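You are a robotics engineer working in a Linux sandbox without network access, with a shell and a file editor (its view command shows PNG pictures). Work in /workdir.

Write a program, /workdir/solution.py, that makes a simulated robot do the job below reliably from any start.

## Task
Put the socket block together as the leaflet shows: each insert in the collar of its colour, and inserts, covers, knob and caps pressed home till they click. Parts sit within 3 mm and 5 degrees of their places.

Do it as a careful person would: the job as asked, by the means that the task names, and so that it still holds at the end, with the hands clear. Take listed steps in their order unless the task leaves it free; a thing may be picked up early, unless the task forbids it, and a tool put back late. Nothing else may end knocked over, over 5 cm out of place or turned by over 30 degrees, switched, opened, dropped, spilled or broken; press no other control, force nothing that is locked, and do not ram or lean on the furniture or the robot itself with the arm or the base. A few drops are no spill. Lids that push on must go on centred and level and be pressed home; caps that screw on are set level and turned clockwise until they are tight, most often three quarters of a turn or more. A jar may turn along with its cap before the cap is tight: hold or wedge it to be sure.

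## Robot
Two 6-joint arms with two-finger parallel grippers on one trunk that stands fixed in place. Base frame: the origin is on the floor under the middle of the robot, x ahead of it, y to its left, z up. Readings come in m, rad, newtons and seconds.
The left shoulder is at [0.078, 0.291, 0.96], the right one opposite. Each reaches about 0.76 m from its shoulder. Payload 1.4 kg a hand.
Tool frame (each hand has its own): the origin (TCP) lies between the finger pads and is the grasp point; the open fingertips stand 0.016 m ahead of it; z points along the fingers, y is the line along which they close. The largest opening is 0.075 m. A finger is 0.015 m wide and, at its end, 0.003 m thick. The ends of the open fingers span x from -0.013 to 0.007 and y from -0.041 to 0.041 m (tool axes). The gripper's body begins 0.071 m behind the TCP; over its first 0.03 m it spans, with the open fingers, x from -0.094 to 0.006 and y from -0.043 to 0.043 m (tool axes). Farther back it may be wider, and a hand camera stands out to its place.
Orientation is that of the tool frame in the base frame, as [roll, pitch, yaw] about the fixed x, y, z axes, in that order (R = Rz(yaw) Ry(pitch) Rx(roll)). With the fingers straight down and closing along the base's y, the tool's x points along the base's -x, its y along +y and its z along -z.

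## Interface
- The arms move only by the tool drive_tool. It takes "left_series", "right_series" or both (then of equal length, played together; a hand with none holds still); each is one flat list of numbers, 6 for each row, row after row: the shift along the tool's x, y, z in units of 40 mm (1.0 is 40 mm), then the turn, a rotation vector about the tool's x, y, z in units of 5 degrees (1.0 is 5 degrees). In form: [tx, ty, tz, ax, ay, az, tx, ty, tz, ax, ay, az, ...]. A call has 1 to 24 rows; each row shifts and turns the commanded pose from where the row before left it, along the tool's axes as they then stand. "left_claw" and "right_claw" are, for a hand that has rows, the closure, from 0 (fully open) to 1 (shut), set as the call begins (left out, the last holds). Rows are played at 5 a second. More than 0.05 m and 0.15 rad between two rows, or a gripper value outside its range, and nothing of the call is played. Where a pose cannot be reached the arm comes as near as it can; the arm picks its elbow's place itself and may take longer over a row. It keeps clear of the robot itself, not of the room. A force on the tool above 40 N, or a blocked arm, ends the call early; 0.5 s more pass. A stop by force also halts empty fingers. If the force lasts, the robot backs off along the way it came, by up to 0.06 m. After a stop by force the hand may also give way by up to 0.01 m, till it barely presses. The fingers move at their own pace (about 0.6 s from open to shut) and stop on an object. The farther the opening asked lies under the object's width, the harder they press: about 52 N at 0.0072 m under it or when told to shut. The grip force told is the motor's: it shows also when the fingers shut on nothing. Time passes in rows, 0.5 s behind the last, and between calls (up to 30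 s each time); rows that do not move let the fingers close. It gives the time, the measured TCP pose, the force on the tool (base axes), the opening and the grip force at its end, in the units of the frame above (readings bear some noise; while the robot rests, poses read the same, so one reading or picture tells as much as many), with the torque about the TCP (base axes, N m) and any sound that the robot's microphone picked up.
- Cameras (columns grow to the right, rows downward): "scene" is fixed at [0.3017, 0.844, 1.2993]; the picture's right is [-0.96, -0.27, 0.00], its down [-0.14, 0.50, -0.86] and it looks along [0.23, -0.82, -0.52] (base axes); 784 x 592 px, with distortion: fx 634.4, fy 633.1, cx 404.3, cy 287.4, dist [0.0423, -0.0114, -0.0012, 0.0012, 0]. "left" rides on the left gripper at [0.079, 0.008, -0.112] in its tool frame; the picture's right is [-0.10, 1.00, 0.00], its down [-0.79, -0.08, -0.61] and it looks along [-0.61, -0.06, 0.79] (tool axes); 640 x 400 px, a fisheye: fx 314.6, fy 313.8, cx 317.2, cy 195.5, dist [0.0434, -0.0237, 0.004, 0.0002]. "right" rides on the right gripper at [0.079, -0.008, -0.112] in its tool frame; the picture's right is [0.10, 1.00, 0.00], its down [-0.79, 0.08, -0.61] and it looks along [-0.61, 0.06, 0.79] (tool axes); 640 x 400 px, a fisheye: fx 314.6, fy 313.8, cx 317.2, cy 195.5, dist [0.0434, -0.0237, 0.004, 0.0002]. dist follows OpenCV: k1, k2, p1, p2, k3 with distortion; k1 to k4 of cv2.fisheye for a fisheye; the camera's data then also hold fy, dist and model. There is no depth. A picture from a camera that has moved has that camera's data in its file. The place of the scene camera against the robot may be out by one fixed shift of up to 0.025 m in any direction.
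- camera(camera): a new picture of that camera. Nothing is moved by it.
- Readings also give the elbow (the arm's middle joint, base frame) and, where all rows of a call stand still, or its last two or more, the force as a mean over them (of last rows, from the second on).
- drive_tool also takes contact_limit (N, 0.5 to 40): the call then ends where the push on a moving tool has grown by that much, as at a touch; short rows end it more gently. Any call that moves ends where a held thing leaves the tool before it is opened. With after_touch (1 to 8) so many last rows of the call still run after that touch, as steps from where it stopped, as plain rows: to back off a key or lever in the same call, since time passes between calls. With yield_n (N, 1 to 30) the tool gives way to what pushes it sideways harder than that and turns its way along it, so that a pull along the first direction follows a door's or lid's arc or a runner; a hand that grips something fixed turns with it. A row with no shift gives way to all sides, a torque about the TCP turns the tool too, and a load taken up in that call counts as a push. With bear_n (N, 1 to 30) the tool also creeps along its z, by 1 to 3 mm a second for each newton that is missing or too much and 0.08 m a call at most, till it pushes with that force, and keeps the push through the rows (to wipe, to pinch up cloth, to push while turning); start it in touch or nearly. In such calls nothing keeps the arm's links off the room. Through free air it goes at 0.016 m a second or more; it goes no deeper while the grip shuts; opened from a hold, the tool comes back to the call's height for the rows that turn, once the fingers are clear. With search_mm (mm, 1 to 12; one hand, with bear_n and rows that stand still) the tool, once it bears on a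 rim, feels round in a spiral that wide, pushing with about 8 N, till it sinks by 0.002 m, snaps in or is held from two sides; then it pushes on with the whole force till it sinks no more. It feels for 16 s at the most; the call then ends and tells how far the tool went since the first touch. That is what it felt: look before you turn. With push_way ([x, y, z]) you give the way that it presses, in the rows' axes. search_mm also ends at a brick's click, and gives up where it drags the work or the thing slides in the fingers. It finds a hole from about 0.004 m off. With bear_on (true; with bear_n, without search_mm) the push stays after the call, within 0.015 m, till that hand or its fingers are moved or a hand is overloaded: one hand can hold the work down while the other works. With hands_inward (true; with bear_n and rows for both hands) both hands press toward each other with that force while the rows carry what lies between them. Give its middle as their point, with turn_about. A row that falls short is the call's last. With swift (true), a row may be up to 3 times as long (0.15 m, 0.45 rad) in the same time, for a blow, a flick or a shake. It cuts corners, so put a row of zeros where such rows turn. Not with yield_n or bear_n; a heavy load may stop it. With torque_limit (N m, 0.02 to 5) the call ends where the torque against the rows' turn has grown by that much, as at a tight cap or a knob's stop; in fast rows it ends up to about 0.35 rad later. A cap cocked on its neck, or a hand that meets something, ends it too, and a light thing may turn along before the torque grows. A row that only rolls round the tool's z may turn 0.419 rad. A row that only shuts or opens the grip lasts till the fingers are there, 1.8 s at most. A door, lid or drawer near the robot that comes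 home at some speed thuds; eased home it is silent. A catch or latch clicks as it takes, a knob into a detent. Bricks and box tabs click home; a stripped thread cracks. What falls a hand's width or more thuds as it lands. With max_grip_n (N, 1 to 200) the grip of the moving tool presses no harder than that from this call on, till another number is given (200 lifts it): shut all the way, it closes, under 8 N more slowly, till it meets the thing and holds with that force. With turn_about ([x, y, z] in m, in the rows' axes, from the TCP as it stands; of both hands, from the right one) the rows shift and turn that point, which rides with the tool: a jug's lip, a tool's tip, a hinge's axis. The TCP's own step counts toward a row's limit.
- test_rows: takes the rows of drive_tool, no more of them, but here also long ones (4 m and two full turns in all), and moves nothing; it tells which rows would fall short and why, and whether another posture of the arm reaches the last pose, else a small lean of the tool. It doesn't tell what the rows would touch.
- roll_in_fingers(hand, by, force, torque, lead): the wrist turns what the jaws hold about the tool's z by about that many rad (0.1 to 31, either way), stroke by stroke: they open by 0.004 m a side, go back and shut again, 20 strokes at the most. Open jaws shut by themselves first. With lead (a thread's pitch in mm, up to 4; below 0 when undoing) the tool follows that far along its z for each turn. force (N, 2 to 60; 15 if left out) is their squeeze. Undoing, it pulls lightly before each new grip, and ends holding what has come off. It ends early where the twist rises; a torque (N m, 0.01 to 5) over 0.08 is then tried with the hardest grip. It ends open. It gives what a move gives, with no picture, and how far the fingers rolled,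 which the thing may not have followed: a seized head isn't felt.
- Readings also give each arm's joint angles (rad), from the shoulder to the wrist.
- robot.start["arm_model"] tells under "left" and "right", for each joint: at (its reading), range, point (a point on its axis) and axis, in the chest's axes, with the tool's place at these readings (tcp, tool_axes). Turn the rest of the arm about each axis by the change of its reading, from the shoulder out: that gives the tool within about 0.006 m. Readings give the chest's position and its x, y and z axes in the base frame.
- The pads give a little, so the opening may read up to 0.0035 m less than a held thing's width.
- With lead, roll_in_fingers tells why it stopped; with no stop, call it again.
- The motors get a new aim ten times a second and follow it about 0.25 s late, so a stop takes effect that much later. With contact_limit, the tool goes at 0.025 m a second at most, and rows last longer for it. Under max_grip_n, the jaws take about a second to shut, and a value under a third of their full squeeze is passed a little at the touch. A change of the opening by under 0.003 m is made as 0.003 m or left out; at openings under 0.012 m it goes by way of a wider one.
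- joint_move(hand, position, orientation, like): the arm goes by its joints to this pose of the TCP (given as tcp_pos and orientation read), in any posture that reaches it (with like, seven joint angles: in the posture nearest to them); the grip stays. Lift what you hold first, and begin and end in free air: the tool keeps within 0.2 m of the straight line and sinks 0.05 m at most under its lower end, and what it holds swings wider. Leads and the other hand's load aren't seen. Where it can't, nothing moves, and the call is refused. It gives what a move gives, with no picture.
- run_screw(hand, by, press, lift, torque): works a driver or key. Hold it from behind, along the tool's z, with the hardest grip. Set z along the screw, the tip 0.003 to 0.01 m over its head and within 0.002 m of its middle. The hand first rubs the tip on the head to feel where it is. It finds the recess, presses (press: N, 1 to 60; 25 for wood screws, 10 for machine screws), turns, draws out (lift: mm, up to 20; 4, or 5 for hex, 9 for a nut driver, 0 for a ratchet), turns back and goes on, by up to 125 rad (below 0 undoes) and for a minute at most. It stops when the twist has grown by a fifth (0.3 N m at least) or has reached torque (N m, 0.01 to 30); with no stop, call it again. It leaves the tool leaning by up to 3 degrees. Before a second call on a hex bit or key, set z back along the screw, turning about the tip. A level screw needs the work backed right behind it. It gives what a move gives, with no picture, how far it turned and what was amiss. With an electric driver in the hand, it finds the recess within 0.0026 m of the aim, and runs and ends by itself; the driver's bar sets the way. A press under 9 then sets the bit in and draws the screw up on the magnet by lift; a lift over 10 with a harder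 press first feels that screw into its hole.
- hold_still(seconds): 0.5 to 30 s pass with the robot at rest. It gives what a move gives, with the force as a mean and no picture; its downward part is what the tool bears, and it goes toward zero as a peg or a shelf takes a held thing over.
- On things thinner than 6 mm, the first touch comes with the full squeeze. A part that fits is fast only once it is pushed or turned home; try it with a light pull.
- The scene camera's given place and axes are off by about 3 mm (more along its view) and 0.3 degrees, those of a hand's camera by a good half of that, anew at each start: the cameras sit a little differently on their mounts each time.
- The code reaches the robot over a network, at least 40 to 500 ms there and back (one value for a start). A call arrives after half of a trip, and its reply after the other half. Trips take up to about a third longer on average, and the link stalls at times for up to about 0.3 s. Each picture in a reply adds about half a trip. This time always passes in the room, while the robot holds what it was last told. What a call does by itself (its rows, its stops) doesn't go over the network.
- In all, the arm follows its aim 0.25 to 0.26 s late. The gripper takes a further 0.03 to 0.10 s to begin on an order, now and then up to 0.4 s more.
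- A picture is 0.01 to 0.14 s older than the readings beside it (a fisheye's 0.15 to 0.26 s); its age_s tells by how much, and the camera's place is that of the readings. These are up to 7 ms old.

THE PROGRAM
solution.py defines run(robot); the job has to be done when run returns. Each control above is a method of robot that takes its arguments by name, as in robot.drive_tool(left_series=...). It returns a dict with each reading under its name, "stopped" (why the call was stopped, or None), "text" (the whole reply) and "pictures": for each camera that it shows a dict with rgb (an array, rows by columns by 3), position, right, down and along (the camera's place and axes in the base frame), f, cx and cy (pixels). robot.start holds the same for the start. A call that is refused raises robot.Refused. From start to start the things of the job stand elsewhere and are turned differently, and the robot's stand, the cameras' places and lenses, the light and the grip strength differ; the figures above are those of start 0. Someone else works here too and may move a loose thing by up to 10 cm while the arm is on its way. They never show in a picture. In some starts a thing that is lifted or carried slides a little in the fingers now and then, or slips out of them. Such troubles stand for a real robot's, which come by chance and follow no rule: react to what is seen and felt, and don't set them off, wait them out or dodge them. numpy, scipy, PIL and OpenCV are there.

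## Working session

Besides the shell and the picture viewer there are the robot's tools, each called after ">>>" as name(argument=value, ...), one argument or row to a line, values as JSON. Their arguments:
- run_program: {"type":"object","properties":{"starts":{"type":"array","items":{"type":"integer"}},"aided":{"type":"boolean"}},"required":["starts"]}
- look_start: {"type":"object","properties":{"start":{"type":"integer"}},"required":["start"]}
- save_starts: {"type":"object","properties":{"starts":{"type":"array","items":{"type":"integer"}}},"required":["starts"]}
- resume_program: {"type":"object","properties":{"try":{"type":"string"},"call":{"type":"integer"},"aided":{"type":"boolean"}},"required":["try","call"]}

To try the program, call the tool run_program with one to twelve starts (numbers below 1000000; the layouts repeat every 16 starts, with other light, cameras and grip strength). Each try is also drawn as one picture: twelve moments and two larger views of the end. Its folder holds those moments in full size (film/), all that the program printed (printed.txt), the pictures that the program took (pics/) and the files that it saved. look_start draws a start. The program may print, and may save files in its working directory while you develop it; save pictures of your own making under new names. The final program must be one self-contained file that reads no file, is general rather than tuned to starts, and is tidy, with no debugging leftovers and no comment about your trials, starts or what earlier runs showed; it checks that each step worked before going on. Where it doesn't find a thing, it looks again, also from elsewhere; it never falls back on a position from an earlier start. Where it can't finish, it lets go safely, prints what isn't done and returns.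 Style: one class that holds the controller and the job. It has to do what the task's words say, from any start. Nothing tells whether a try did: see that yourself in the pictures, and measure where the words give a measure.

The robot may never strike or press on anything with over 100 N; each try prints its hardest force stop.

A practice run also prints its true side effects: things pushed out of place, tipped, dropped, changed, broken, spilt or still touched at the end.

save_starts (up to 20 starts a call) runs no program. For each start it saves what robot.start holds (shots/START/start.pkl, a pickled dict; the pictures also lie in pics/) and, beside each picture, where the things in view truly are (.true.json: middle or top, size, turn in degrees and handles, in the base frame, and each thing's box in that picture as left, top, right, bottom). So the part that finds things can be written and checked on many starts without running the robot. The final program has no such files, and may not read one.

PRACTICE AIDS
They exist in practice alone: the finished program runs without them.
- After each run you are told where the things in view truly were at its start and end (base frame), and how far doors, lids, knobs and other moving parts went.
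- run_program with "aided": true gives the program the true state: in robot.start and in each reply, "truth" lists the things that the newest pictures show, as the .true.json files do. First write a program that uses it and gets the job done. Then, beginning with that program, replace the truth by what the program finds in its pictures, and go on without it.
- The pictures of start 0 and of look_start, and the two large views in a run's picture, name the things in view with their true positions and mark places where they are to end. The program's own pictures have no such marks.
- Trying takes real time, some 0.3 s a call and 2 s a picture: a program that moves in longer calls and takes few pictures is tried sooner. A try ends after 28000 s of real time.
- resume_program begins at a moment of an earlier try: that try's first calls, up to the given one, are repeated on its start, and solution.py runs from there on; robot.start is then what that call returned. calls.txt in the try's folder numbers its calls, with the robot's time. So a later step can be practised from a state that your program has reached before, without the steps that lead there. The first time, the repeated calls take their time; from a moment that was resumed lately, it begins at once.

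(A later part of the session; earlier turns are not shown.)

```bash
cd /workdir && ls && wc -l src/*.py && cat build.sh && cat src/p65_see.py
```

```text
__pycache__
build.sh
core.py
dev.log
devlib.py
dims.py
ed.py
endpics.py
fake.py
held.py
lg.sh
lint.py
off.py
old_core.py
par.sh
par2.sh
par3.sh
pics
pl.sh
pv.py
pz.py
rel.py
rep.py
rs.sh
runs
shots
sm.sh
solution.py
src
st1.py
st2.py
start0
sv.py
t1.py
t10.py
t11.py
t12.py
t13.py
t14.py
t15.py
t16.py
t17.py
t18.py
t19.py
t2.py
t20.py
t21.py
t22.py
t23.py
t24.py
t25.py
t26.py
t27.py
t28.py
t29.py
t3.py
t30.py
t31.py
t32.py
t33.py
t34.py
t35.py
t36.py
t37.py
t38.py
t4.py
t40.py
t41.py
t42.py
t43.py
t44.py
t45.py
t46.py
t47.py
t48.py
t49.py
t5.py
t50.py
t6.py
t7.py
t8.py
t9.py
tools_truth.py
v
vs.py
vv.py
x1.py
x2.py
x3.py
x4.py
x5.py
xl.sh
    86 src/dev_base.py
    66 src/p0_head.py
   114 src/p1_shape.py
    73 src/p1b_parts.py
   194 src/p2_view.py
   176 src/p3_find.py
   157 src/p4_arm.py
   122 src/p5_plan.py
   170 src/p60_job.py
   367 src/p65_see.py
   396 src/p70_work.py
     4 src/z_main.py
  1925 total
#!/bin/bash
# build.sh dev [checkpoint.pkl nparts] | build.sh final
cd /workdir
if [ "$1" = final ]; then cat src/p[0-9]*.py src/z_main.py | grep -v '#D$' > solution.py
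else cat src/p[0-9]*.py src/dev_base.py > solution.py; [ -n "$2" ] && echo "RESUME='$(realpath $2)'; RESUME_PARTS=${3:-10}" >> solution.py; fi
python3 -m py_compile solution.py

    # ------------------------------------------------------------ looking

    def look(self, arm):
        picture = self.robot.camera(camera=arm.name)["pictures"][arm.name]
        return self.aim(make_view(picture, arm=arm, read=arm.read, opening=arm.opening))

    @staticmethod
    def aim(view):
        """Sets a view's camera and the hand in its way where the arm's readings put them."""
        view.tool = chain(view.arm.root, view.read + view.arm.offset)[0]
        return mount_view(view, view.tool @ view.arm.mount, placed(hand_screens(view.opening), view.tool))

    def allowance(self, check):
        """How much less a picture has to show for a check that has failed before: the light may be poor."""
        return 0.05 * min(self.failed[check], 4)

    def survey(self):
        """Pictures of the whole work area from both hands, each time from somewhat other places."""
        views, other = [], self.surveys % 3
        self.surveys += 1
        for arm in self.arms:
            for x, y, z, heading, lean in SURVEY:
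                self.travel(arm, pose((x - 0.015 * other, y * arm.side, z), hand_turn((heading + 10 * other) * arm.side, lean)))
                views.append(self.look(arm))
        return views

    def peek(self, spot, distance, seen_from, skip=None):
        """A slanting picture of a spot from about that far, from another side than those in `seen_from`."""
        arms = [arm for arm in self.arms if arm.part] or self.arms
        ways = list(itertools.product(range(-135, 136, 15), (-10, 10, 25, 40), (0, 0.03, 0.07)))
        tools = np.array([pose(spot, hand_turn(heading, lean)) @ pose(-CAMERA_AT - (distance + more) * CLEAR_SIGHT)
                          for heading, lean, more in ways])
        sights, crates = unit(carry(tools, CAMERA_AT[None])[:, 0] - spot), self.crates(skip)
        room = clearance(spot + sights[:, None] * np.linspace(0.03, 0.14, 12)[:, None], crates, 0)
        costs = np.array([10 * more + 0.02 * abs(lean - 24) for _, lean, more in ways]) + 2 * np.clip(1 - room / 0.02, 0, 1.5)
        costs += sum(np.exp(8 * (sights @ sight - 1)) for sight in seen_from)
        lowered = pose(-0.012 * EZ) @ tools
        costs = np.array([costs + hand_costs(arm, lowered, crates, arm.opening) + 0.3 * arm.parked for arm in arms])
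        if np.isinf(costs.min()):
            raise RuntimeError("no hand gets near enough to look")
        a, k = np.unravel_index(costs.argmin(), costs.shape)
        seen_from.append(sights[k])
        self.travel(arms[a], tools[k])
        return self.look(arms[a])

    # ------------------------------------------------------------ finding the box and the board

    def find_box(self, views):
        """Finds the empty box by its red and blue collars. Gives each view that shows it well, with its pose there."""
        best, sightings = 0, []
        for view in views:
            if guesses := box_guesses(view):
                seen, score = best_fit(view, self.box, np.vstack([scatter(view, guess, 5, 1.5) for guess in guesses]))
                if (merit := (score - 0.4) * support([view], self.box.shape, seen)[1][0]) > best:
                    self.box.pose, best = seen, merit
        for view in views if best else []:
            if support([view], self.box.shape, self.box.pose)[1][0] > 100:
                seen, score = best_fit(view, self.box, scatter(view, self.box.pose, 30, 2.5))
                if score > 0.5 and support([view], self.box.shape, seen)[1][0] > 150:
                    sightings.append((view, seen))
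        return sightings

    def calibrate(self, sightings):
        """Corrects each arm's joint readings and footing so that all views agree on one box, standing on the board."""
        first = self.box.pose
        seen_from = [(view, inv(view.tool) @ seen) for view, seen in sightings]

        def adopt(x):
            for arm, (offset, footing) in zip(self.arms, x[6:].reshape(2, 2, 6)):
                arm.offset, arm.root = offset, arm.told_root @ pose(footing[:3], rot(footing[3:]))
            self.box.pose = pose(first[:3, 3] + x[:3], rot(x[3:6]) @ first[:3, :3])

        def misfits(x):
            adopt(x)
            box = self.box.pose
            out = [[(box[2, 3] - 0.02 * box[2, 1] - TABLE_TOP - BOARD_THICK) / MM, box[2, 0] / (0.3 * DEG)]]
            for view, seen in seen_from:
                seen = chain(view.arm.root, view.read + view.arm.offset)[0] @ seen
                out += [(seen - box)[:3, 3] / (1.5 * MM), rotvec(seen @ inv(box)) / (0.3 * DEG)]
            for arm in self.arms:
                reads = np.array([arm.read] + [view.read for view, _ in seen_from if view.arm is arm])
                out += [(chain(arm.root, reads + arm.offset)[0] - chain(arm.told_root, reads)[0])[:, :3, 3].mean(0) / (4 * MM),
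                        arm.offset / JOINT_DOUBT, (rotvec(arm.root) - FOOTING_TILT) / FOOTING_DOUBT]
            return np.concatenate(out)

        adopt(least_squares(misfits, np.zeros(30), loss="soft_l1").x)
        self.upright = self.box.pose[:3, 2]
        self.note(self.reply)

    def find_board(self, views):
        screens = placed(self.box.shape.solids[:2], self.box.pose, 3 * MM)
        paints = overhead(views, FIELD + BOARD_THICK * EZ, screens)
        under_box = np.linalg.norm(FIELD - self.box.pose[:3, 3], axis=-1) < 0.15
        (cell, yaw), = likely_places(paints, BROWN, self.board.shape, 1, under_box)
        guess = pose(FIELD[cell]) @ spin(EZ, yaw)
        guess = guess @ spin(EZ, 180 * (guess[:3, 0] @ self.box.pose[:3, 0] < 0))
        guesses = [guess @ pose((x, y, 0)) for x in np.linspace(-0.045, 0.045, 7) for y in (-0.015, 0, 0.015)]
        level = ties(np.array([30, 30, 0.01]) * MM, np.array([0.01, 0.01, 5]) * DEG)
        poses = fit(views, self.board.shape, guesses, (12, 8, 6, 6), level, screens)
        self.board.pose = poses[support(views, self.board.shape, poses, screens, 2)[0].argmax()]

    def get_bearings(self):
        views = []
        for _ in range(3):
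            views += self.survey()
            sightings = self.find_box(views)
            log('sightings', [view.arm.name[0] for view, _ in sightings])  #D
            if all(sum(view.arm is arm for view, _ in sightings) >= 2 for arm in self.arms):
                break
        if not sightings:
            raise RuntimeError("the box is not to be seen")
        self.calibrate(sightings)
        views = [self.aim(view) for view in views]
        self.find_board(views)
        self.find_parts(views, self.parts)

    def over_box(self, part, p):
        """How much higher than the top of the box the middle of a part is at this pose."""
        return centre(part, inv(self.box.pose) @ p)[2] - BOX_TOP * MM

    def on_box(self, part):
        return part.pose is not None and self.over_box(part, part.pose) > -0.014

    def box_hiders(self, arm):
        """The solids of the part in this hand, and of those that lie loose on the box."""
        hiders = [(part, part.pose) for part in self.parts if self.on_box(part)]
        hiders += [(arm.part, arm.tool @ arm.hold)] if arm.part else []
        return [planes for part, p in hiders for planes in placed(part.shape.solids, p, MM)]

    def see_box(self, view):
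        """Takes the box's pose from a close picture. If it has gone from its place, looks for it from farther off.

        The box is taken to lean as it did before, unless the picture clearly shows that it has rocked.
        """
        screens, tie = self.box_hiders(view.arm), ties(8 * MM, np.array([0.3, 0.3, 1.5]) * DEG)
        anchor = pose(self.box.pose[:3, 3], swing(self.box.pose[:3, 2], self.upright) @ self.box.pose[:3, :3])
        seen, score = best_fit(view, self.box, scatter(view, anchor, 8, 1.2), tie, screens, anchor=anchor)
        log('   see box', round(score, 2), (seen - self.box.pose)[:3, 3] * 1000, np.degrees(rotvec(seen @ inv(anchor))))  #D
        if score < 0.62:
            rocked = np.vstack([scatter(view, anchor @ spin(EX, turn), 14, 2.5) for turn in (-5, 0, 5)])
            fits = [(seen, score), best_fit(view, self.box, scatter(view, anchor, 25, 3), tie, screens, anchor=anchor),
                    best_fit(view, self.box, rocked, ties(8 * MM, 3 * DEG), screens)]
            merits = merit(view, self.box.shape, [p for p, _ in fits], screens)
            seen, score = fits[np.argmax(merits * [1, 1, 0.85 * (fits[2][1] > 0.53)] - [0, 0, 5])]
            log('      wide', merits, round(score, 2), (seen - self.box.pose)[:3, 3] * 1000, np.degrees(rotvec(seen @ inv(anchor))))  #D
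        show(self, view, (self.box.shape, seen, screens))  #D
        if score > 0.47 - self.allowance("box"):
            steady = seen[:3, 2] @ self.upright > np.cos(1.5 * DEG)
            self.box.pose, self.upright = seen, unit(4 * steady * self.upright + seen[:3, 2])
            return
        shifts, seen_from = np.linspace(-0.11, 0.11, 11), []
        level = pose(anchor[:3, 3], swing(anchor[:3, 2], EZ) @ anchor[:3, :3])
        guesses = [moved(level, (x, y, 0)) @ spin(EZ, yaw) for x in shifts for y in shifts for yaw in (-15, 0, 15)]
        for _ in range(3):
            view = self.peek(centre(self.box, self.box.pose), 0.3, seen_from)
            seen, score = best_fit(view, self.box, guesses, screens=self.box_hiders(view.arm))
            log('   refind box', round(score, 2), (seen - self.box.pose)[:3, 3] * 1000)  #D
            if score > 0.5 - self.allowance("lost box") / 2:
                self.failed["box"] += gap(seen, self.box.pose)[0] < 8 * MM
                self.box.pose, self.upright = seen, seen[:3, 2]
                break
        else:
            self.failed["lost box"] += 1
        raise RuntimeError("the box was not where it had been")

    # ------------------------------------------------------------ finding the parts

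    def under(self, points, box=False):
        """The places right under the points on the table, the board or, if asked, the box."""
        on_board, on_box = ((np.abs(carry(inv(thing.pose), points)) < thing.shape.half - 3 * MM)[..., :2].all(-1)
                            for thing in (self.board, self.box))
        heights = TABLE_TOP + np.maximum(BOARD_THICK * on_board, (BOARD_THICK + COLLAR_TOP * MM) * on_box * box)
        return points * [1, 1, 0] + heights.reshape(*points.shape[:-1], 1) * EZ

    def grounded(self, part, seen, eye):
        """A seen pose, set level if it nearly is, and moved along the line of sight till the part rests on something.

        A round part is taken to be turned so that one of its grips closes level.
        """
        middle = centre(part, seen)
        up = max((seen[:3, :3] @ rest[2, :3] for rest in part.rests), key=lambda way: way[2])
        if up[2] > np.cos((7 if part.round else 5) * DEG):
            seen = pose(middle, swing(up, EZ)) @ moved(seen, -middle)
        if part.round and abs(seen[2, 2]) < 0.999:
            seen = seen @ spin(EZ, np.arctan2(-seen[2, 0], seen[2, 1]) / DEG)
        points, sight = carry(seen, part.shape.points), middle - eye
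        height = (points - self.under(points))[:, 2].min()
        return moved(seen, -sight / sight[2] * height * (height < 5 * MM))

    def screens(self, skip=None):
        """Solids round the box and the parts whose places are known."""
        out = placed(self.box.shape.solids[:2], self.box.pose, MM)
        for part in self.parts:
            if part.done and part.round:
                out += placed(part.shape.solids, self.box.pose @ part.seat, MM)
            elif part.pose is not None and part is not skip:
                out += placed([part.shape.bounds], part.pose, MM)
        return out

    def taken(self, part, p, loose=True):
        """Whether a fitted part of its size, or if asked any loose one, is where this part would be at that pose."""
        places = [centre(other, self.box.pose @ other.seat) for other in self.parts if other.done and other.size == part.size]
        places += [centre(other, other.pose) for other in self.parts if loose and other.pose is not None]
        return any(np.linalg.norm(centre(part, p) - place) < 0.016 for place in places)

    def share_out(self, parts, finds):
        """Gives the parts the best of the finds, no two in one place."""
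        for part in parts:
            part.pose, part.score = None, 0
        for name, found in sorted(finds, key=lambda find: -find[1].gain * abs(find[1].score)):
            part = next((part for part in parts if part.name == name and part.pose is None), None)
            if part and found.score > 0.24 and not self.taken(part, found.pose):
                part.pose, part.score = self.grounded(part, found.pose, found.eye), found.score

    def find_parts(self, views, wanted, on_box=False):
        """Finds what it can of the wanted parts by their paint, the large ones first, so that they can be left out of
        the search; then the rest by their edges. Places near the board come first."""
        floor, finds = self.under(FIELD, on_box), []
        astray = np.maximum(outside(floor, crate(self.board.pose, self.board.shape.middle, self.board.shape.half)), 0)
        self.share_out(wanted, finds)
        for by_paint, size in itertools.product((True, False), sorted({part.size for part in wanted}, reverse=True)):
            alike = [part for part in wanted if part.size == size and part.score < SURE]
            self.share_out(alike, [])
            screens, places = self.screens(), {}
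            if alike:
                paints = overhead(views, floor + alike[0].shape.middle, screens)
            for part in alike:
                chance = ~ray_hits(screens, floor, 100 * EZ)[0] / (1 + (astray / 0.17) ** 4)
                for dud in part.duds:
                    chance *= np.linalg.norm((floor - dud)[..., :2], axis=-1) > 0.03
                paint = part.shape.paint[0] if by_paint else PLAIN
                places[part.name] = part, likely_places(paints, paint, part.shape, 8, chance)
            for rank in range(8):
                if all(part.score > SURE for part in alike):
                    break
                finds += [(name, recognise(views, part, lies(part, floor[cell], yaw), screens))
                          for name, (part, ranked) in places.items() for cell, yaw in ranked[rank:rank + 1]]
                self.share_out(alike, finds)
        log('found', [(part.name, round(float(part.score), 2)) for part in wanted])  #D

    def sits_in(self, view, part, seat, enough):
        """Whether the picture shows the part well into this seat."""
        self.see_box(view)
        home = self.box.pose @ seat
        guesses = [home @ pose(height * EZ) for height in np.arange(0, part.joint.entry + 2 * MM, 2 * MM)]
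        tie = ties(np.array([0.1, 0.1, 10]) * MM, np.array([0.3, 0.3, 0.1]) * DEG)
        seen, score = best_fit(view, part, guesses, tie, self.box_screens(), (4, 3, 2), home)
        log('   sits', round(score, 2), (inv(home) @ seen)[:3, 3] * 1000); show(self, view, (part.shape, seen, ()))  #D
        paint = paint_match(view, part.shape, seen[None], self.box_screens())[0]
        margin = min(score - enough, (paint - (0.3 if part.joint.clicks else 0.62)) / 1.5)
        return margin > -self.allowance("seat") and self.seat_of(part, seen) is not None

    def inspect(self, part, seen_from, enough):
        """Looks from close by at where a part is thought to be, and takes over how it lies. Tells whether it is there.

        A dim picture will do if it bears out what was thought. A place that shows nothing is left out of the next search.
        """
        middle = centre(part, part.pose)
        view = self.peek(middle, 0.19, seen_from, part)
        for seat in self.free_seats(part):
            if np.linalg.norm(centre(part, self.box.pose @ seat) - middle) < 0.06 and self.sits_in(view, part, seat, 0.42):
                part.seat, part.pose = seat, self.box.pose @ seat
                return True
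        foot = np.r_[middle[:2], carry(part.pose, part.shape.points)[:, 2].min()]
        guesses = lies(part, foot, np.arctan2(part.pose[1, 0], part.pose[0, 0]) / DEG)
        found = recognise([view], part, np.vstack([[part.pose], guesses]), self.screens(part))
        seen = min(found.pose @ part.looks, key=lambda p: gap(p, part.pose)[1])
        shift, turn = np.linalg.norm(centre(part, seen) - middle), gap(seen, part.pose)[1]
        agrees = shift < 8 * MM and turn < (20 if part.round else 10) * DEG
        show(self, view, (part.shape, found.pose, ())); log('   inspect', round(found.score, 2), (centre(part, found.pose) - middle) * 1000, 'tilt', round(np.degrees(np.arccos(found.pose[2, 2]))), agrees); verify(self, part, found.pose)  #D
        if found.score < (0.22 if agrees and not self.failed["grip"] else enough) or self.taken(part, seen, loose=False):
            part.duds = part.duds[-2:] + [middle] * int(found.score < 0.15)
            return False
        part.pose, part.score, part.duds = self.grounded(part, seen, view.eye), found.score, []
        return True

    def puzzle_out(self, part, near, seen_from, enough):
        """Looks from three sides for a part that lies anyhow on the box near this pose, such as cocked in a collar."""
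        views = [self.peek(centre(part, near), 0.21, seen_from, part) for _ in range(3)]
        for shift in (12, 7, 4):
            guesses = [jostled(part.shape, near[None], count + shift, shift * MM, turn)
                       for count, turn in ((100, 15), (300, 180))]
            found = recognise(views, part, np.vstack(guesses), self.screens(part))
            near = found.pose
        show(self, views[-1], (part.shape, near, ())); log('   puzzle', round(found.score, 2), 'height', self.over_box(part, near)); verify(self, part, near)  #D
        if found.score < enough or self.over_box(part, near) < 0 or self.taken(part, near, loose=False):
            return False
        part.pose, part.score, part.seat = near, found.score, self.seat_of(part, near)
        return True

    def locate(self, part):
        """Makes sure of how a part lies. If it has gone, looks round its last place, and then everywhere."""
        seen_from, fallen = [], part.pose if self.on_box(part) else None
        for turn, enough in enumerate((0.42, 0.36, 0.33, 0.3, 0.27, 0.27, 0.24, 0.24, 0.24)):
            last = part.pose
            if last is not None and self.inspect(part, seen_from, enough):
                return
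            if fallen is not None and turn % 2 == 0 and self.puzzle_out(part, fallen, seen_from, 0.26 if turn else 0.32):
                return
            if last is not None and turn % 3 == 0:
                views, wanted = [self.peek(centre(part, last), 0.3, seen_from, part) for _ in range(2)], [part]
            else:
                views, wanted = self.survey(), [other for other in self.parts if not other.done]
            self.find_parts(views, wanted)
            if part.pose is None:
                self.find_parts(views, [part], on_box=True)
            if part.pose is None:
                part.pose = last
        raise LookupError("it is nowhere to be seen")

    def see_part(self, view, part, spread):
        """Takes a part's pose from a close picture, unless the box hides it. Tells whether it is about where it was."""
        tie, screens = ties(12 * MM, np.array([1.5, 1.5, 5]) * DEG), self.box_screens()
        in_view, in_all = (len(showing_edges(view, part.shape, part.pose[None], hiders)[0]) for hiders in (screens, ()))
        if in_view < 0.25 * in_all:
            log('   hidden', in_view, in_all)  #D
            return True
        for count, more, enough in ((12, 0, 0.6), (40, 2, 0.45 - self.allowance("part"))):
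            guesses = scatter(view, part.pose, count, spread + more)
            seen, score = best_fit(view, part, guesses, tie, screens, anchor=part.pose)
            shift, turn = np.linalg.norm(centre(part, seen) - centre(part, part.pose)), gap(seen, part.pose)[1]
            log('   see part', round(score, 2), (centre(part, seen) - centre(part, part.pose)) * 1000, round(np.degrees(turn), 1))  #D
            if score > enough and shift < 0.016 and turn < 18 * DEG:
                part.pose = seen
                show(self, view, (part.shape, seen, ())); verify(self, part, seen)  #D
                return True
        show(self, view, (part.shape, seen, ()))  #D
        self.failed["part"] += 1
        return False

    def see_held(self, view, screens=()):
        """Finds how the part sits in the fingers, which fix it along their closing line only. Tells whether it shows.

        What the picture shows badly stays as it was: so does the distance of the round parts, which are too small.
        That the part has slid far is believed only if the picture leaves no doubt of it.
        """
        arm, part = view.arm, view.arm.part
        axes, held = np.kron(np.eye(2), arm.tool[:3, :3]), arm.tool @ arm.hold
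        tight, loose = (axes @ ties(np.array([shift, 0.15, shift]) * MM, np.array([0.25, turn, 0.25]) * DEG) @ axes.T
                        for shift, turn in ((0.7, 0.7), (3, 1.5)))
        sight = np.r_[unit(centre(part, held) - view.eye), 0, 0, 0]
        ranged = part.round * np.outer(sight, sight) / (0.1 * MM) ** 2
        across = np.cross(sight[:3], arm.tool[:3, 1]) * MM
        guesses = [moved(held, k * across) for k in (0, -2, 2)]
        seen, score = best_fit(view, part, guesses, tight + ranged, screens, (6, 4, 4, 3), held)
        if score < 0.45 and not screens:
            guesses = [moved(held, k * across + more * MM * sight[:3])
                       for k in range(-12, 13, 3) for more in ((0,) if part.round else (-6, 0, 6))]
            other, better = best_fit(view, part, guesses, loose + ranged, reaches=(8, 6, 4, 3), anchor=held)
            log('   wide held', round(score, 2), round(better, 2))  #D
            seen, score = (other, better) if better > max(score + 0.22, 0.55) else (seen, score)
        log('   see held', round(score, 2), (centre(part, seen) - centre(part, held)) @ arm.tool[:3, :3] * 1000, np.degrees(rotvec(inv(arm.tool) @ seen @ inv(arm.hold))))  #D
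        arm.hold = inv(arm.tool) @ seen
        show(self, view, (part.shape, seen, screens)); verify(self, part, seen)  #D
        shows = score > 0.3 - self.allowance("held") / 2
        self.failed["held"] += not shows
        return shows

    def gauge(self, view, rim):
        """Corrects the distance of a held part from the camera, now that it is known to rest on this rim."""
        arm, up = view.arm, rim[:3, 2]
        held = arm.tool @ arm.hold
        height, sight = -(inv(held) @ rim)[2, 3], unit(centre(arm.part, held) - view.eye)
        if abs(height) < 4.5 * MM:
            arm.hold = inv(arm.tool) @ moved(held, 0.8 * sight * height / max(-sight @ up, 0.4))
        log('   gauge', round(height * 1000, 1), sight)  #D
```

```bash
cd /workdir && cat src/p70_work.py
```

```text
    # ------------------------------------------------------------ planning

    def crates(self, skip=None):
        """All that stands on the table, as obstacles."""
        out = [crate(thing.pose, (low + high) / 2, (high - low) / 2)
               for thing, count in ((self.board, None), (self.box, 2)) for low, high in thing.shape.extents[:count]]
        for part in self.parts:
            if part.done:
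                proud = part.shape.points[part.shape.points[:, 2] + part.seat[2, 3] > COLLAR_TOP * MM]
                half = np.r_[proud.max(0)[:2], part.press[0] / 2]
                out.append(crate(self.box.pose @ part.seat, half[2] * EZ, half))
            elif part.pose is not None and part is not skip:
                out.append(crate(part.pose, part.shape.middle, part.shape.half))
        return out

    def free_seats(self, part):
        return [seat for seat in part.seats if not any(other.done and np.allclose(other.seat, seat) for other in self.parts)]

    def seat_of(self, part, p, leeway=0.0):
        """The seat that a part at this pose is well into, if any."""
        for seat in self.free_seats(part):
            off = inv(self.box.pose @ seat) @ p
            square = part.round or abs(off[0, 0]) > np.cos(6 * DEG)
            log('   seat off', off[:3, 3] * 1000, np.degrees(rotvec(off))) if np.linalg.norm(off[:3, 3]) < 0.05 else 0  #D
            if (square and off[2, 2] > np.cos(part.joint.askew) and np.linalg.norm(off[:2, 3]) < part.joint.aside
                    and -5 * MM < off[2, 3] < part.joint.entry - 0.5 * part.joint.depth + leeway):
                return seat
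        return None

    def staging_poses(self, part):
        """Ways to lay a part on bare spots of the board, where it can be taken anew; with none, where it has lain."""
        grid = np.meshgrid(np.arange(-0.24, 0.25, 0.01), np.arange(-0.13, 0.14, 0.01), [BOARD_THICK])
        local = np.stack(grid, -1).reshape(-1, 3)
        spots, radius = carry(self.board.pose, local), np.linalg.norm(part.shape.half[:2])
        room = np.min([outside(spots + 0.008 * EZ, other) for other in self.crates(part)[1:]], axis=0) - radius
        room = np.minimum(room, 2 * ((self.board.shape.half - np.abs(local))[:, :2].min(1) - radius))
        chosen = set()
        for wish in ((0.38, 0), (0.34, 0.1), (0.34, -0.1), (0.44, 0.2), (0.44, -0.2), (0.38, -0.32)):
            k = np.argmax(np.minimum(room, 0.035) - 0.12 * np.linalg.norm(spots[:, :2] - wish, axis=1))
            chosen |= {k} if room[k] > 3 * MM else set()
        return [resting(part.shape, spin(EZ, yaw) @ rest, spots[k]) for k in chosen for rest in part.rests
                for yaw in range(0, 1 if part.round and rest[2, 2] ** 2 > 0.5 else 180, 30)] or part.places

    def prospects(self, part, staged, slack):
        """Where a part may be carried: for each goal its seat (if it is one), the pose, and the cost of going on from
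        there; and for each arm and grip the least cost of getting the part into a seat."""
        crates, seats = self.crates(part), self.free_seats(part)
        goals = [self.box.pose @ seat @ pose((0, 0, part.joint.entry - part.joint.depth)) for seat in seats]
        direct = ahead = grip_costs(self.arms, part, goals, crates, part.joint.spare, slack, part.grips.fitting)[0].min(0)
        stages, onward = self.staging_poses(part) if staged else [], []
        if stages:
            put = grip_costs(self.arms, part, stages, crates, WIDE, slack)[0]
            for _ in range(3):
                onward = (put + ahead).min(1) + 1
                ahead = np.minimum(direct, (put + onward[:, None]).min(0))
        return list(zip(seats + [None] * len(stages), goals + stages, np.r_[np.zeros(len(seats)), onward])), ahead

    def choose_grip(self, part, attempts):
        """The arm and grip that begin the best way to a seat, be it straight there or by laying the part down between.

        Takes the first of the attempts that has one. Each tells whether the part may be laid down, how much wider the
        fingers open, by how much the room may fall short, and how much higher than usual they take hold. A part that
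        has been laid down time and again is allowed less room still, lest it be moved to and fro for ever.
        """
        for staged, spare, slack, higher in attempts:
            aim, slack = moved(part.pose, higher * EZ), slack + 2 * MM * np.clip(self.failed["direct way"] - 2, 0, 3)
            take, turns = grip_costs(self.arms, part, [aim], self.crates(part), spare, slack)
            costs = take[0] + self.prospects(part, staged, slack)[1]
            way = costs.argmin()
            if costs[way] < (99 if staged else 1.8):
                log('plan', part.name, round(take.min(), 2), round(take[0, way], 2), round(costs[way], 2), spare, slack, higher)  #D
                a, g = divmod(way, len(part.grips.tool))
                return Record(arm=self.arms[a], tool=inv(part.pose) @ aim @ part.turns[turns[0, way]] @ part.grips.tool[g],
                              width=part.grips.width[g], fitting=part.grips.fitting[g] and not higher, spare=spare, slack=slack)
        return None

    def choose_goal(self, arm, part):
        """The seat, or else the place to lay it down, that is best for a part as it is held."""
        for staged in (False, True):
            seats, goals, onward = zip(*self.prospects(part, staged, arm.slack)[0])
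            tools = (np.array(goals)[:, None] @ np.linalg.inv(arm.hold @ part.turns)).reshape(-1, 4, 4)
            costs = np.zeros((len(goals), len(part.turns))) + np.minimum(onward, 50)[:, None]
            seated = np.array([seat is not None for seat in seats])
            for spare, which in ((part.joint.spare, seated), (WIDE, ~seated)):
                rows = np.repeat(which, len(part.turns))
                costs.ravel()[rows] += hand_costs(arm, tools[rows], self.crates(part), arm.width, spare, arm.slack + 2 * MM)
            costs[seated & (not arm.fitting)] = np.inf
            if costs.min() < 1.6:
                break
        k, turn = np.unravel_index(costs.argmin(), costs.shape)
        log('   goal', 'stage' if seats[k] is None else 'seat', round(costs.min(), 2), goals[k][:3, 3] * 1000)  #D
        if np.isinf(costs.min()):
            return None, part.places[-1]
        arm.hold = arm.hold @ part.turns[turn]
        return seats[k], goals[k]

    # ------------------------------------------------------------ taking and laying down

    def pick(self, part):
        """Takes hold of a part and lifts it; or, if it lies on the box with no room round it, nudges it first."""
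        grip = self.choose_grip(part, ROOMY_GRIPS)
        if not grip and self.on_box(part) and not part.round and part.pose[2, 2] > 0.9 and self.failed["nudge"] < 3:
            return self.nudge(part)
        grip = grip or self.choose_grip(part, TIGHT_GRIPS)
        if not grip:
            raise RuntimeError("no grip takes it to its place")
        arm, opening, up = grip.arm, min(grip.width + 1.12 * grip.spare, FULL_OPENING), way_up(part.pose @ grip.tool)
        arm.slack = grip.slack
        log('   arm', arm.name, 'width', grip.width, 'lean', round(np.degrees(np.arccos(min(1, -(part.pose @ grip.tool)[2, 2])))), 'fitting', grip.fitting)  #D
        self.travel(arm, moved(part.pose @ grip.tool, 0.04 * up), opening)
        try:
            self.close_in(arm, part, grip, up)
        except RuntimeError:
            self.failed["grip"] += 1
            arm.blocked.append(part.pose @ grip.tool)
            self.play(arm, [], opening=opening, rest=3)
            self.rise(arm, 0.03 * up)
            raise
        on_box, self.failed["grip"] = self.on_box(part), 0
        arm.part, arm.hold, arm.width = part, inv(grip.tool), grip.width
        part.places, part.pose = part.places if on_box and part.places else part.places + [part.pose], None
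        arm.fitting = grip.fitting and not (on_box and part.round)
        self.rise(arm, 0.045 * EZ)
        arm.fitting &= self.see_held(self.look(arm))

    def close_in(self, arm, part, grip, up):
        """Brings the fingers down round a part, by sight, and shuts them on it."""
        there = self.see_part(self.look(arm), part, 1.2)
        if there:
            self.land(arm, moved(part.pose @ grip.tool, 0.018 * up))
        if not there or not self.see_part(self.look(arm), part, 0.4):
            raise RuntimeError("it was not where it had been")
        sag = arm.sag
        for slack in (1, 1.2, 1.4, 1.7, 2, 2.5, 3):
            miss = self.land(arm, part.pose @ grip.tool, up)
            log('   land', miss * 1000)  #D
            if np.linalg.norm(miss / [2, 2, 1.2]) < slack * MM:
                break
            if slack == 3 or miss[2] < -7 * MM:
                arm.sag = sag
                raise RuntimeError("the fingers do not get round it")
        self.play(arm, [], opening=0, rest=4)
        log('   closed', round(arm.opening * 1000, 1), grip.width * 1000)  #D
        if not -5.5 * MM < arm.opening - grip.width < 2 * MM:
            raise RuntimeError("the fingers missed it")

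    def touch_down(self, arm, tool):
        """Lowers the hand through this pose till it, or what it holds, is borne."""
        for depth in np.arange(0, 0.021, 0.004):
            if self.land(arm, moved(tool, -depth * EZ), free=False)[2] < -4 * MM:
                break

    def nudge(self, part):
        """Drags a part that lies on the box toward its seat, with the fingertips on top of it."""
        def level():
            local = inv(self.box.pose) @ part.pose
            return pose(local[:3, 3], swing(local[:3, 2], EZ) @ local[:3, :3])

        self.failed["nudge"] += 1
        arm, way = self.come_over(part, level())
        hold, view = inv(level()) @ way, self.look(arm)
        self.see_box(view)
        if not self.see_part(view, part, 1.2):
            raise RuntimeError("it was not where it had been")
        start = level()
        goal = min((seat @ turn for seat in self.free_seats(part) for turn in part.looks), key=lambda p: sum(gap(p, start)))
        goal[2, 3] = start[2, 3]
        self.touch_down(arm, self.box.pose @ start @ hold)
        rise = (arm.tool - self.box.pose @ start @ hold)[2, 3] * EZ
        start, goal = (moved(self.box.pose @ p @ hold, rise) for p in (start, goal))
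        tips, pull = carry(np.array([start, goal]), TIP[None])[:, 0], 3 * unit((goal - start)[:3, 3])
        log('   nudge', (goal - start)[:3, 3] * 1000, rise * 1000, np.degrees(rotvec(goal @ inv(start))))  #D
        self.ease(arm, self.bearing(arm, start, -7 * EZ, tips[0]), 3)
        self.ease(arm, self.bearing(arm, goal, pull - 7 * EZ, tips[1]), 12)
        log('      left', (goal - arm.tool)[:3, 3] * 1000)  #D
        jiggles = 4 * about(EZ, np.arange(16) * np.pi / 4) @ EX
        self.play(arm, [self.bearing(arm, goal, jiggle - 7 * EZ, tips[1]) for jiggle in jiggles], free=False)
        log('      left', (goal - arm.tool)[:3, 3] * 1000)  #D
        part.pose = arm.tool @ inv(hold)
        self.ease(arm, arm.q + arm.sag, 2)
        self.rise(arm, 0.035 * EZ)

    def release(self, arm, spare):
        self.ease(arm, arm.q + arm.sag, 2)
        part, arm.part = arm.part, None
        part.pose = arm.tool @ arm.hold
        self.play(arm, [], opening=arm.width + spare, rest=3)
        self.rise(arm, 0.035 * way_up(arm.tool))

    def lay_down(self, arm, goal):
        """Lowers the held part till it is borne, and lets go."""
        self.failed["direct way"] += 1
        self.travel(arm, moved(goal @ inv(arm.hold), 0.025 * EZ))
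        self.see_held(self.look(arm))
        self.touch_down(arm, goal @ inv(arm.hold))
        self.release(arm, WIDE)

    # ------------------------------------------------------------ fitting

    def work_in(self, arm, part, seat, attempt):
        """Sets the part on its rim and wiggles it in. One with a lip dips that in first and slides it against the rim.

        Each new attempt comes from the other side, a little askew, and wiggles for longer.
        """
        joint, side, rows = part.joint, (-1) ** attempt, 34 + 14 * min(attempt, 2)
        mouth = self.box.pose @ seat @ pose((0, 0, joint.entry)) @ spin(EZ, side * (0, 1, 1, 0)[attempt])
        signs = np.array([side, 1])
        corner, back = np.r_[signs * joint.lip, 0], np.r_[-signs * joint.offset, 0]
        tilt, dip = np.array([-joint.slope[1], side * joint.slope[0], 0]), -3 * MM * EZ

        def tool_at(turn, shift):
            return mouth @ pose(corner + shift, rot(turn)) @ pose(-corner) @ inv(arm.hold)

        def bearing(tool, down, aside=0):
            return self.bearing(arm, tool, mouth[:3, :3] @ (aside - down * EZ), mouth[:3, 3])

        def tell():  #D
            p = inv(mouth) @ arm.tool @ arm.hold; log('      at', p[:3, 3] * 1000, np.degrees(rotvec(p)))  #D
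        self.land(arm, tool_at(tilt, back + dip), mouth[:3, 2], free=False)
        tell()  #D
        self.ease(arm, bearing(tool_at(tilt, back + dip), 2.5), 2)
        if joint.lip.any():
            for turn, down, aside in ((tilt, 3, 2.5), (tilt * EX, 3.5, 2), (0 * tilt, 4, 1.5)):
                self.ease(arm, bearing(tool_at(turn, dip), down, -aside * unit(back)), 4)
        tell()  #D
        if not attempt and (inv(mouth) @ arm.tool @ arm.hold)[2, 3] < 1.5 * MM - joint.entry:
            return
        sizes = np.interp(range(rows), (0, 4, rows - 8, rows - 1), (0, 0.6, 1 + 0.15 * attempt, 0))
        self.play(arm, [bearing(mouth @ pose(dip) @ spin(EZ, 2 * size * np.sin(0.4 * np.pi * k)) @ inv(arm.hold), 4,
                                3.5 * size * rot(EZ * side * k * np.pi / 4) @ EX) for k, size in enumerate(sizes)], free=False)
        tell()  #D

    def box_screens(self):
        return placed(self.box.shape.solids, self.box.pose, -0.5 * MM)

    def fit_in(self, arm, part, seat):
        """Sets the held part into its seat, and lets go once the picture shows that it is in."""
        def above(height):
            return self.box.pose @ seat @ pose((0, 0, part.joint.entry + height)) @ inv(arm.hold)

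        self.travel(arm, above(0.03))
        view = self.look(arm)
        self.see_held(view)
        self.see_box(view)
        for attempt in range(2 if len(part.looks) > len(part.turns) else 4):
            deepest = above(-part.joint.depth)[None]
            if np.isinf(hand_costs(arm, deepest, self.crates(part), arm.width, 0, arm.slack + 4 * MM)[0]):
                raise RuntimeError("it has shifted in the fingers")
            self.land(arm, above(0.016))
            view = self.look(arm)
            self.see_held(view)
            self.see_box(view)
            self.work_in(arm, part, seat, attempt)
            view = self.look(arm)
            self.see_box(view)
            shows = self.see_held(view, self.box_screens())
            if shows and self.seat_of(part, arm.tool @ arm.hold, part.joint.leeway) is not None or self.clicks > part.clicks:
                part.seat = seat
                return self.release(arm, part.joint.spare + 0.5 * MM)
            if part.round:
                self.gauge(view, self.box.pose @ seat @ pose((0, 0, part.joint.entry)))
            self.rise(arm, 0.025 * EZ)
        if len(part.looks) > len(part.turns):
            arm.hold = arm.hold @ part.looks[1]
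        arm.fitting = len(part.looks) > len(part.turns) and self.failed["fit"] % 3 < 2
        self.failed["fit"] += 1
        raise RuntimeError("it would not go in")

    def come_over(self, part, seat):
        """Brings the fingertips that can best press a seated part over it. Gives the arm and its pose on the box."""
        height, opening = part.press
        ways = np.array([seat @ pose((0, 0, height + 3 * MM), hand_turn(heading, lean)) @ pose(-TIP)
                         for heading in (0, 90, 180, 270) for lean in range(10, 61, 5)])
        for slack in (0, 2 * MM, 5 * MM):
            costs = np.array([hand_costs(arm, self.box.pose @ ways, self.crates(part), opening, 0, slack) + 0.3 * arm.parked
                              for arm in self.arms])
            if np.isfinite(costs.min()):
                a, k = np.unravel_index(costs.argmin(), costs.shape)
                log('   press', self.arms[a].name, k, round(costs.min(), 2))  #D
                self.travel(self.arms[a], moved(self.box.pose @ ways[k], 0.03 * EZ), opening)
                return self.arms[a], ways[k]
        raise RuntimeError("no hand can press it")

    def press_home(self, part):
        """Checks that the part sits in its seat, and presses it till it clicks."""
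        seat, part.seat = part.seat, None
        arm, way = self.come_over(part, seat)
        if not self.sits_in(self.look(arm), part, seat, 0.33 if part.joint.clicks else 0.45) and self.clicks == part.clicks:
            self.failed["seat"] += 1
            arm.blocked.append(self.box.pose @ way)
            raise RuntimeError("it does not sit in its place")
        if part.joint.clicks:
            self.push(arm, part, self.box.pose @ way)
            if self.clicks == part.clicks:
                self.failed["click"] += 1
                raise RuntimeError("it did not click")
        part.seat = seat

    def mend(self):
        """If a catch has been heard to spring, presses the parts that lie open again till as many have clicked."""
        fast = [part for part in self.parts if part.done and part.joint.clicks]
        for k, part in reversed(list(enumerate(fast))):
            if self.pops == 0 or self.clicks - self.pops >= len(fast):
                break
            if not any(other.seat[0, 3] == part.seat[0, 3] and not other.round for other in fast[k + 1:]):
                log('MEND', part.name, self.clicks, self.pops)  #D
                arm, way = self.come_over(part, part.seat)
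                self.see_box(self.look(arm))
                part.clicks = self.clicks
                self.push(arm, part, self.box.pose @ way)
        if self.pops and self.clicks - self.pops < len(fast):
            print("A catch has sprung and could not be pressed home again.")
        self.clicks, self.pops = len(fast), 0

    def push(self, arm, part, tool):
        """Pushes with the fingertips, harder and harder, till the part has clicked."""
        up, tip = self.box.pose[:3, 2], carry(tool, TIP[None])[0]
        self.land(arm, moved(tool, 0.004 * up))
        for depth in (0.002, 0.005):
            self.land(arm, moved(tool, -depth * up), free=False)
        def tell(*a): log('      tip', *a, (carry(arm.tool, TIP[None])[0] - tip) @ self.box.pose[:3, :3] * 1000, self.clicks)  #D
        touch = self.bearing(arm, tool, -4 * up, tip)
        self.ease(arm, touch, 2)
        tell()  #D
        for force in (14, 20, 24, 28, 32, 36):
            push = self.bearing(arm, tool, -force * up, tip)
            path = [touch + share * (push - touch) for share in (0.3, 0.6, 0.85, 1, 1, 1, 0.6, 0.3, 0)]
            played = self.play(arm, path, free=False)
            tell(force)  #D
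            if self.clicks > part.clicks or not played:
                break
        self.ease(arm, arm.q + arm.sag, 2)
        self.rise(arm, 0.035 * EZ)

    # ------------------------------------------------------------ the job

    def advance(self, part):
        """Does the next thing that a part needs, from whatever state it is in."""
        holder = next((arm for arm in self.arms if arm.part), None)
        if part.done:
            self.mend()
        elif holder:
            seat, goal = self.choose_goal(holder, part)
            self.lay_down(holder, goal) if seat is None else self.fit_in(holder, part, seat)
        elif part.seat is not None:
            self.press_home(part)
            part.done, part.pose = True, None
            box = make_thing("box", self.box.pieces + shifted(part.pieces, part.seat[:3, 3]), 3)
            box.pose, self.box = self.box.pose, box
        else:
            self.locate(part)
            if part.seat is None or self.failed["click"] > 1:
                part.seat, self.failed["click"] = None, 0
                self.pick(part)

    def put_on(self, part):
        part.clicks, troubles = self.clicks, []
        self.failed.clear()
        for arm in self.arms:
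            arm.blocked.clear()
        log('PART', part.name, self.robot.n); self.robot.tag = part.name  #D
        for _ in range(40):
            try:
                self.advance(part)
            except RuntimeError as trouble:
                log('TROUBLE', trouble, self.robot.n)  #D
                troubles.append(trouble)
                if len(troubles) > 12:
                    raise
            checkpoint(self)  #D
            if part.done and not self.pops:
                return
        raise RuntimeError("it does not get to its place")

    def finish(self):
        """Lays down what is still held, and takes the hands away."""
        for arm in self.arms:
            try:
                if arm.part:
                    arm.fitting = False
                    self.lay_down(arm, self.choose_goal(arm, arm.part)[1])
                self.park(arm)
            except Exception as trouble:
                print(f"The {arm.name} hand could not be cleared: {trouble}.")

    def run(self):
        try:
            self.get_bearings()
            checkpoint(self)  #D
            for part in self.parts:
                self.put_on(part)
        except Exception as trouble:
            import traceback; log(traceback.format_exc())  #D
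            print(f"Stopped, as {trouble}. Not put on:", ", ".join(part.name for part in self.parts if not part.done))
        self.finish()
```

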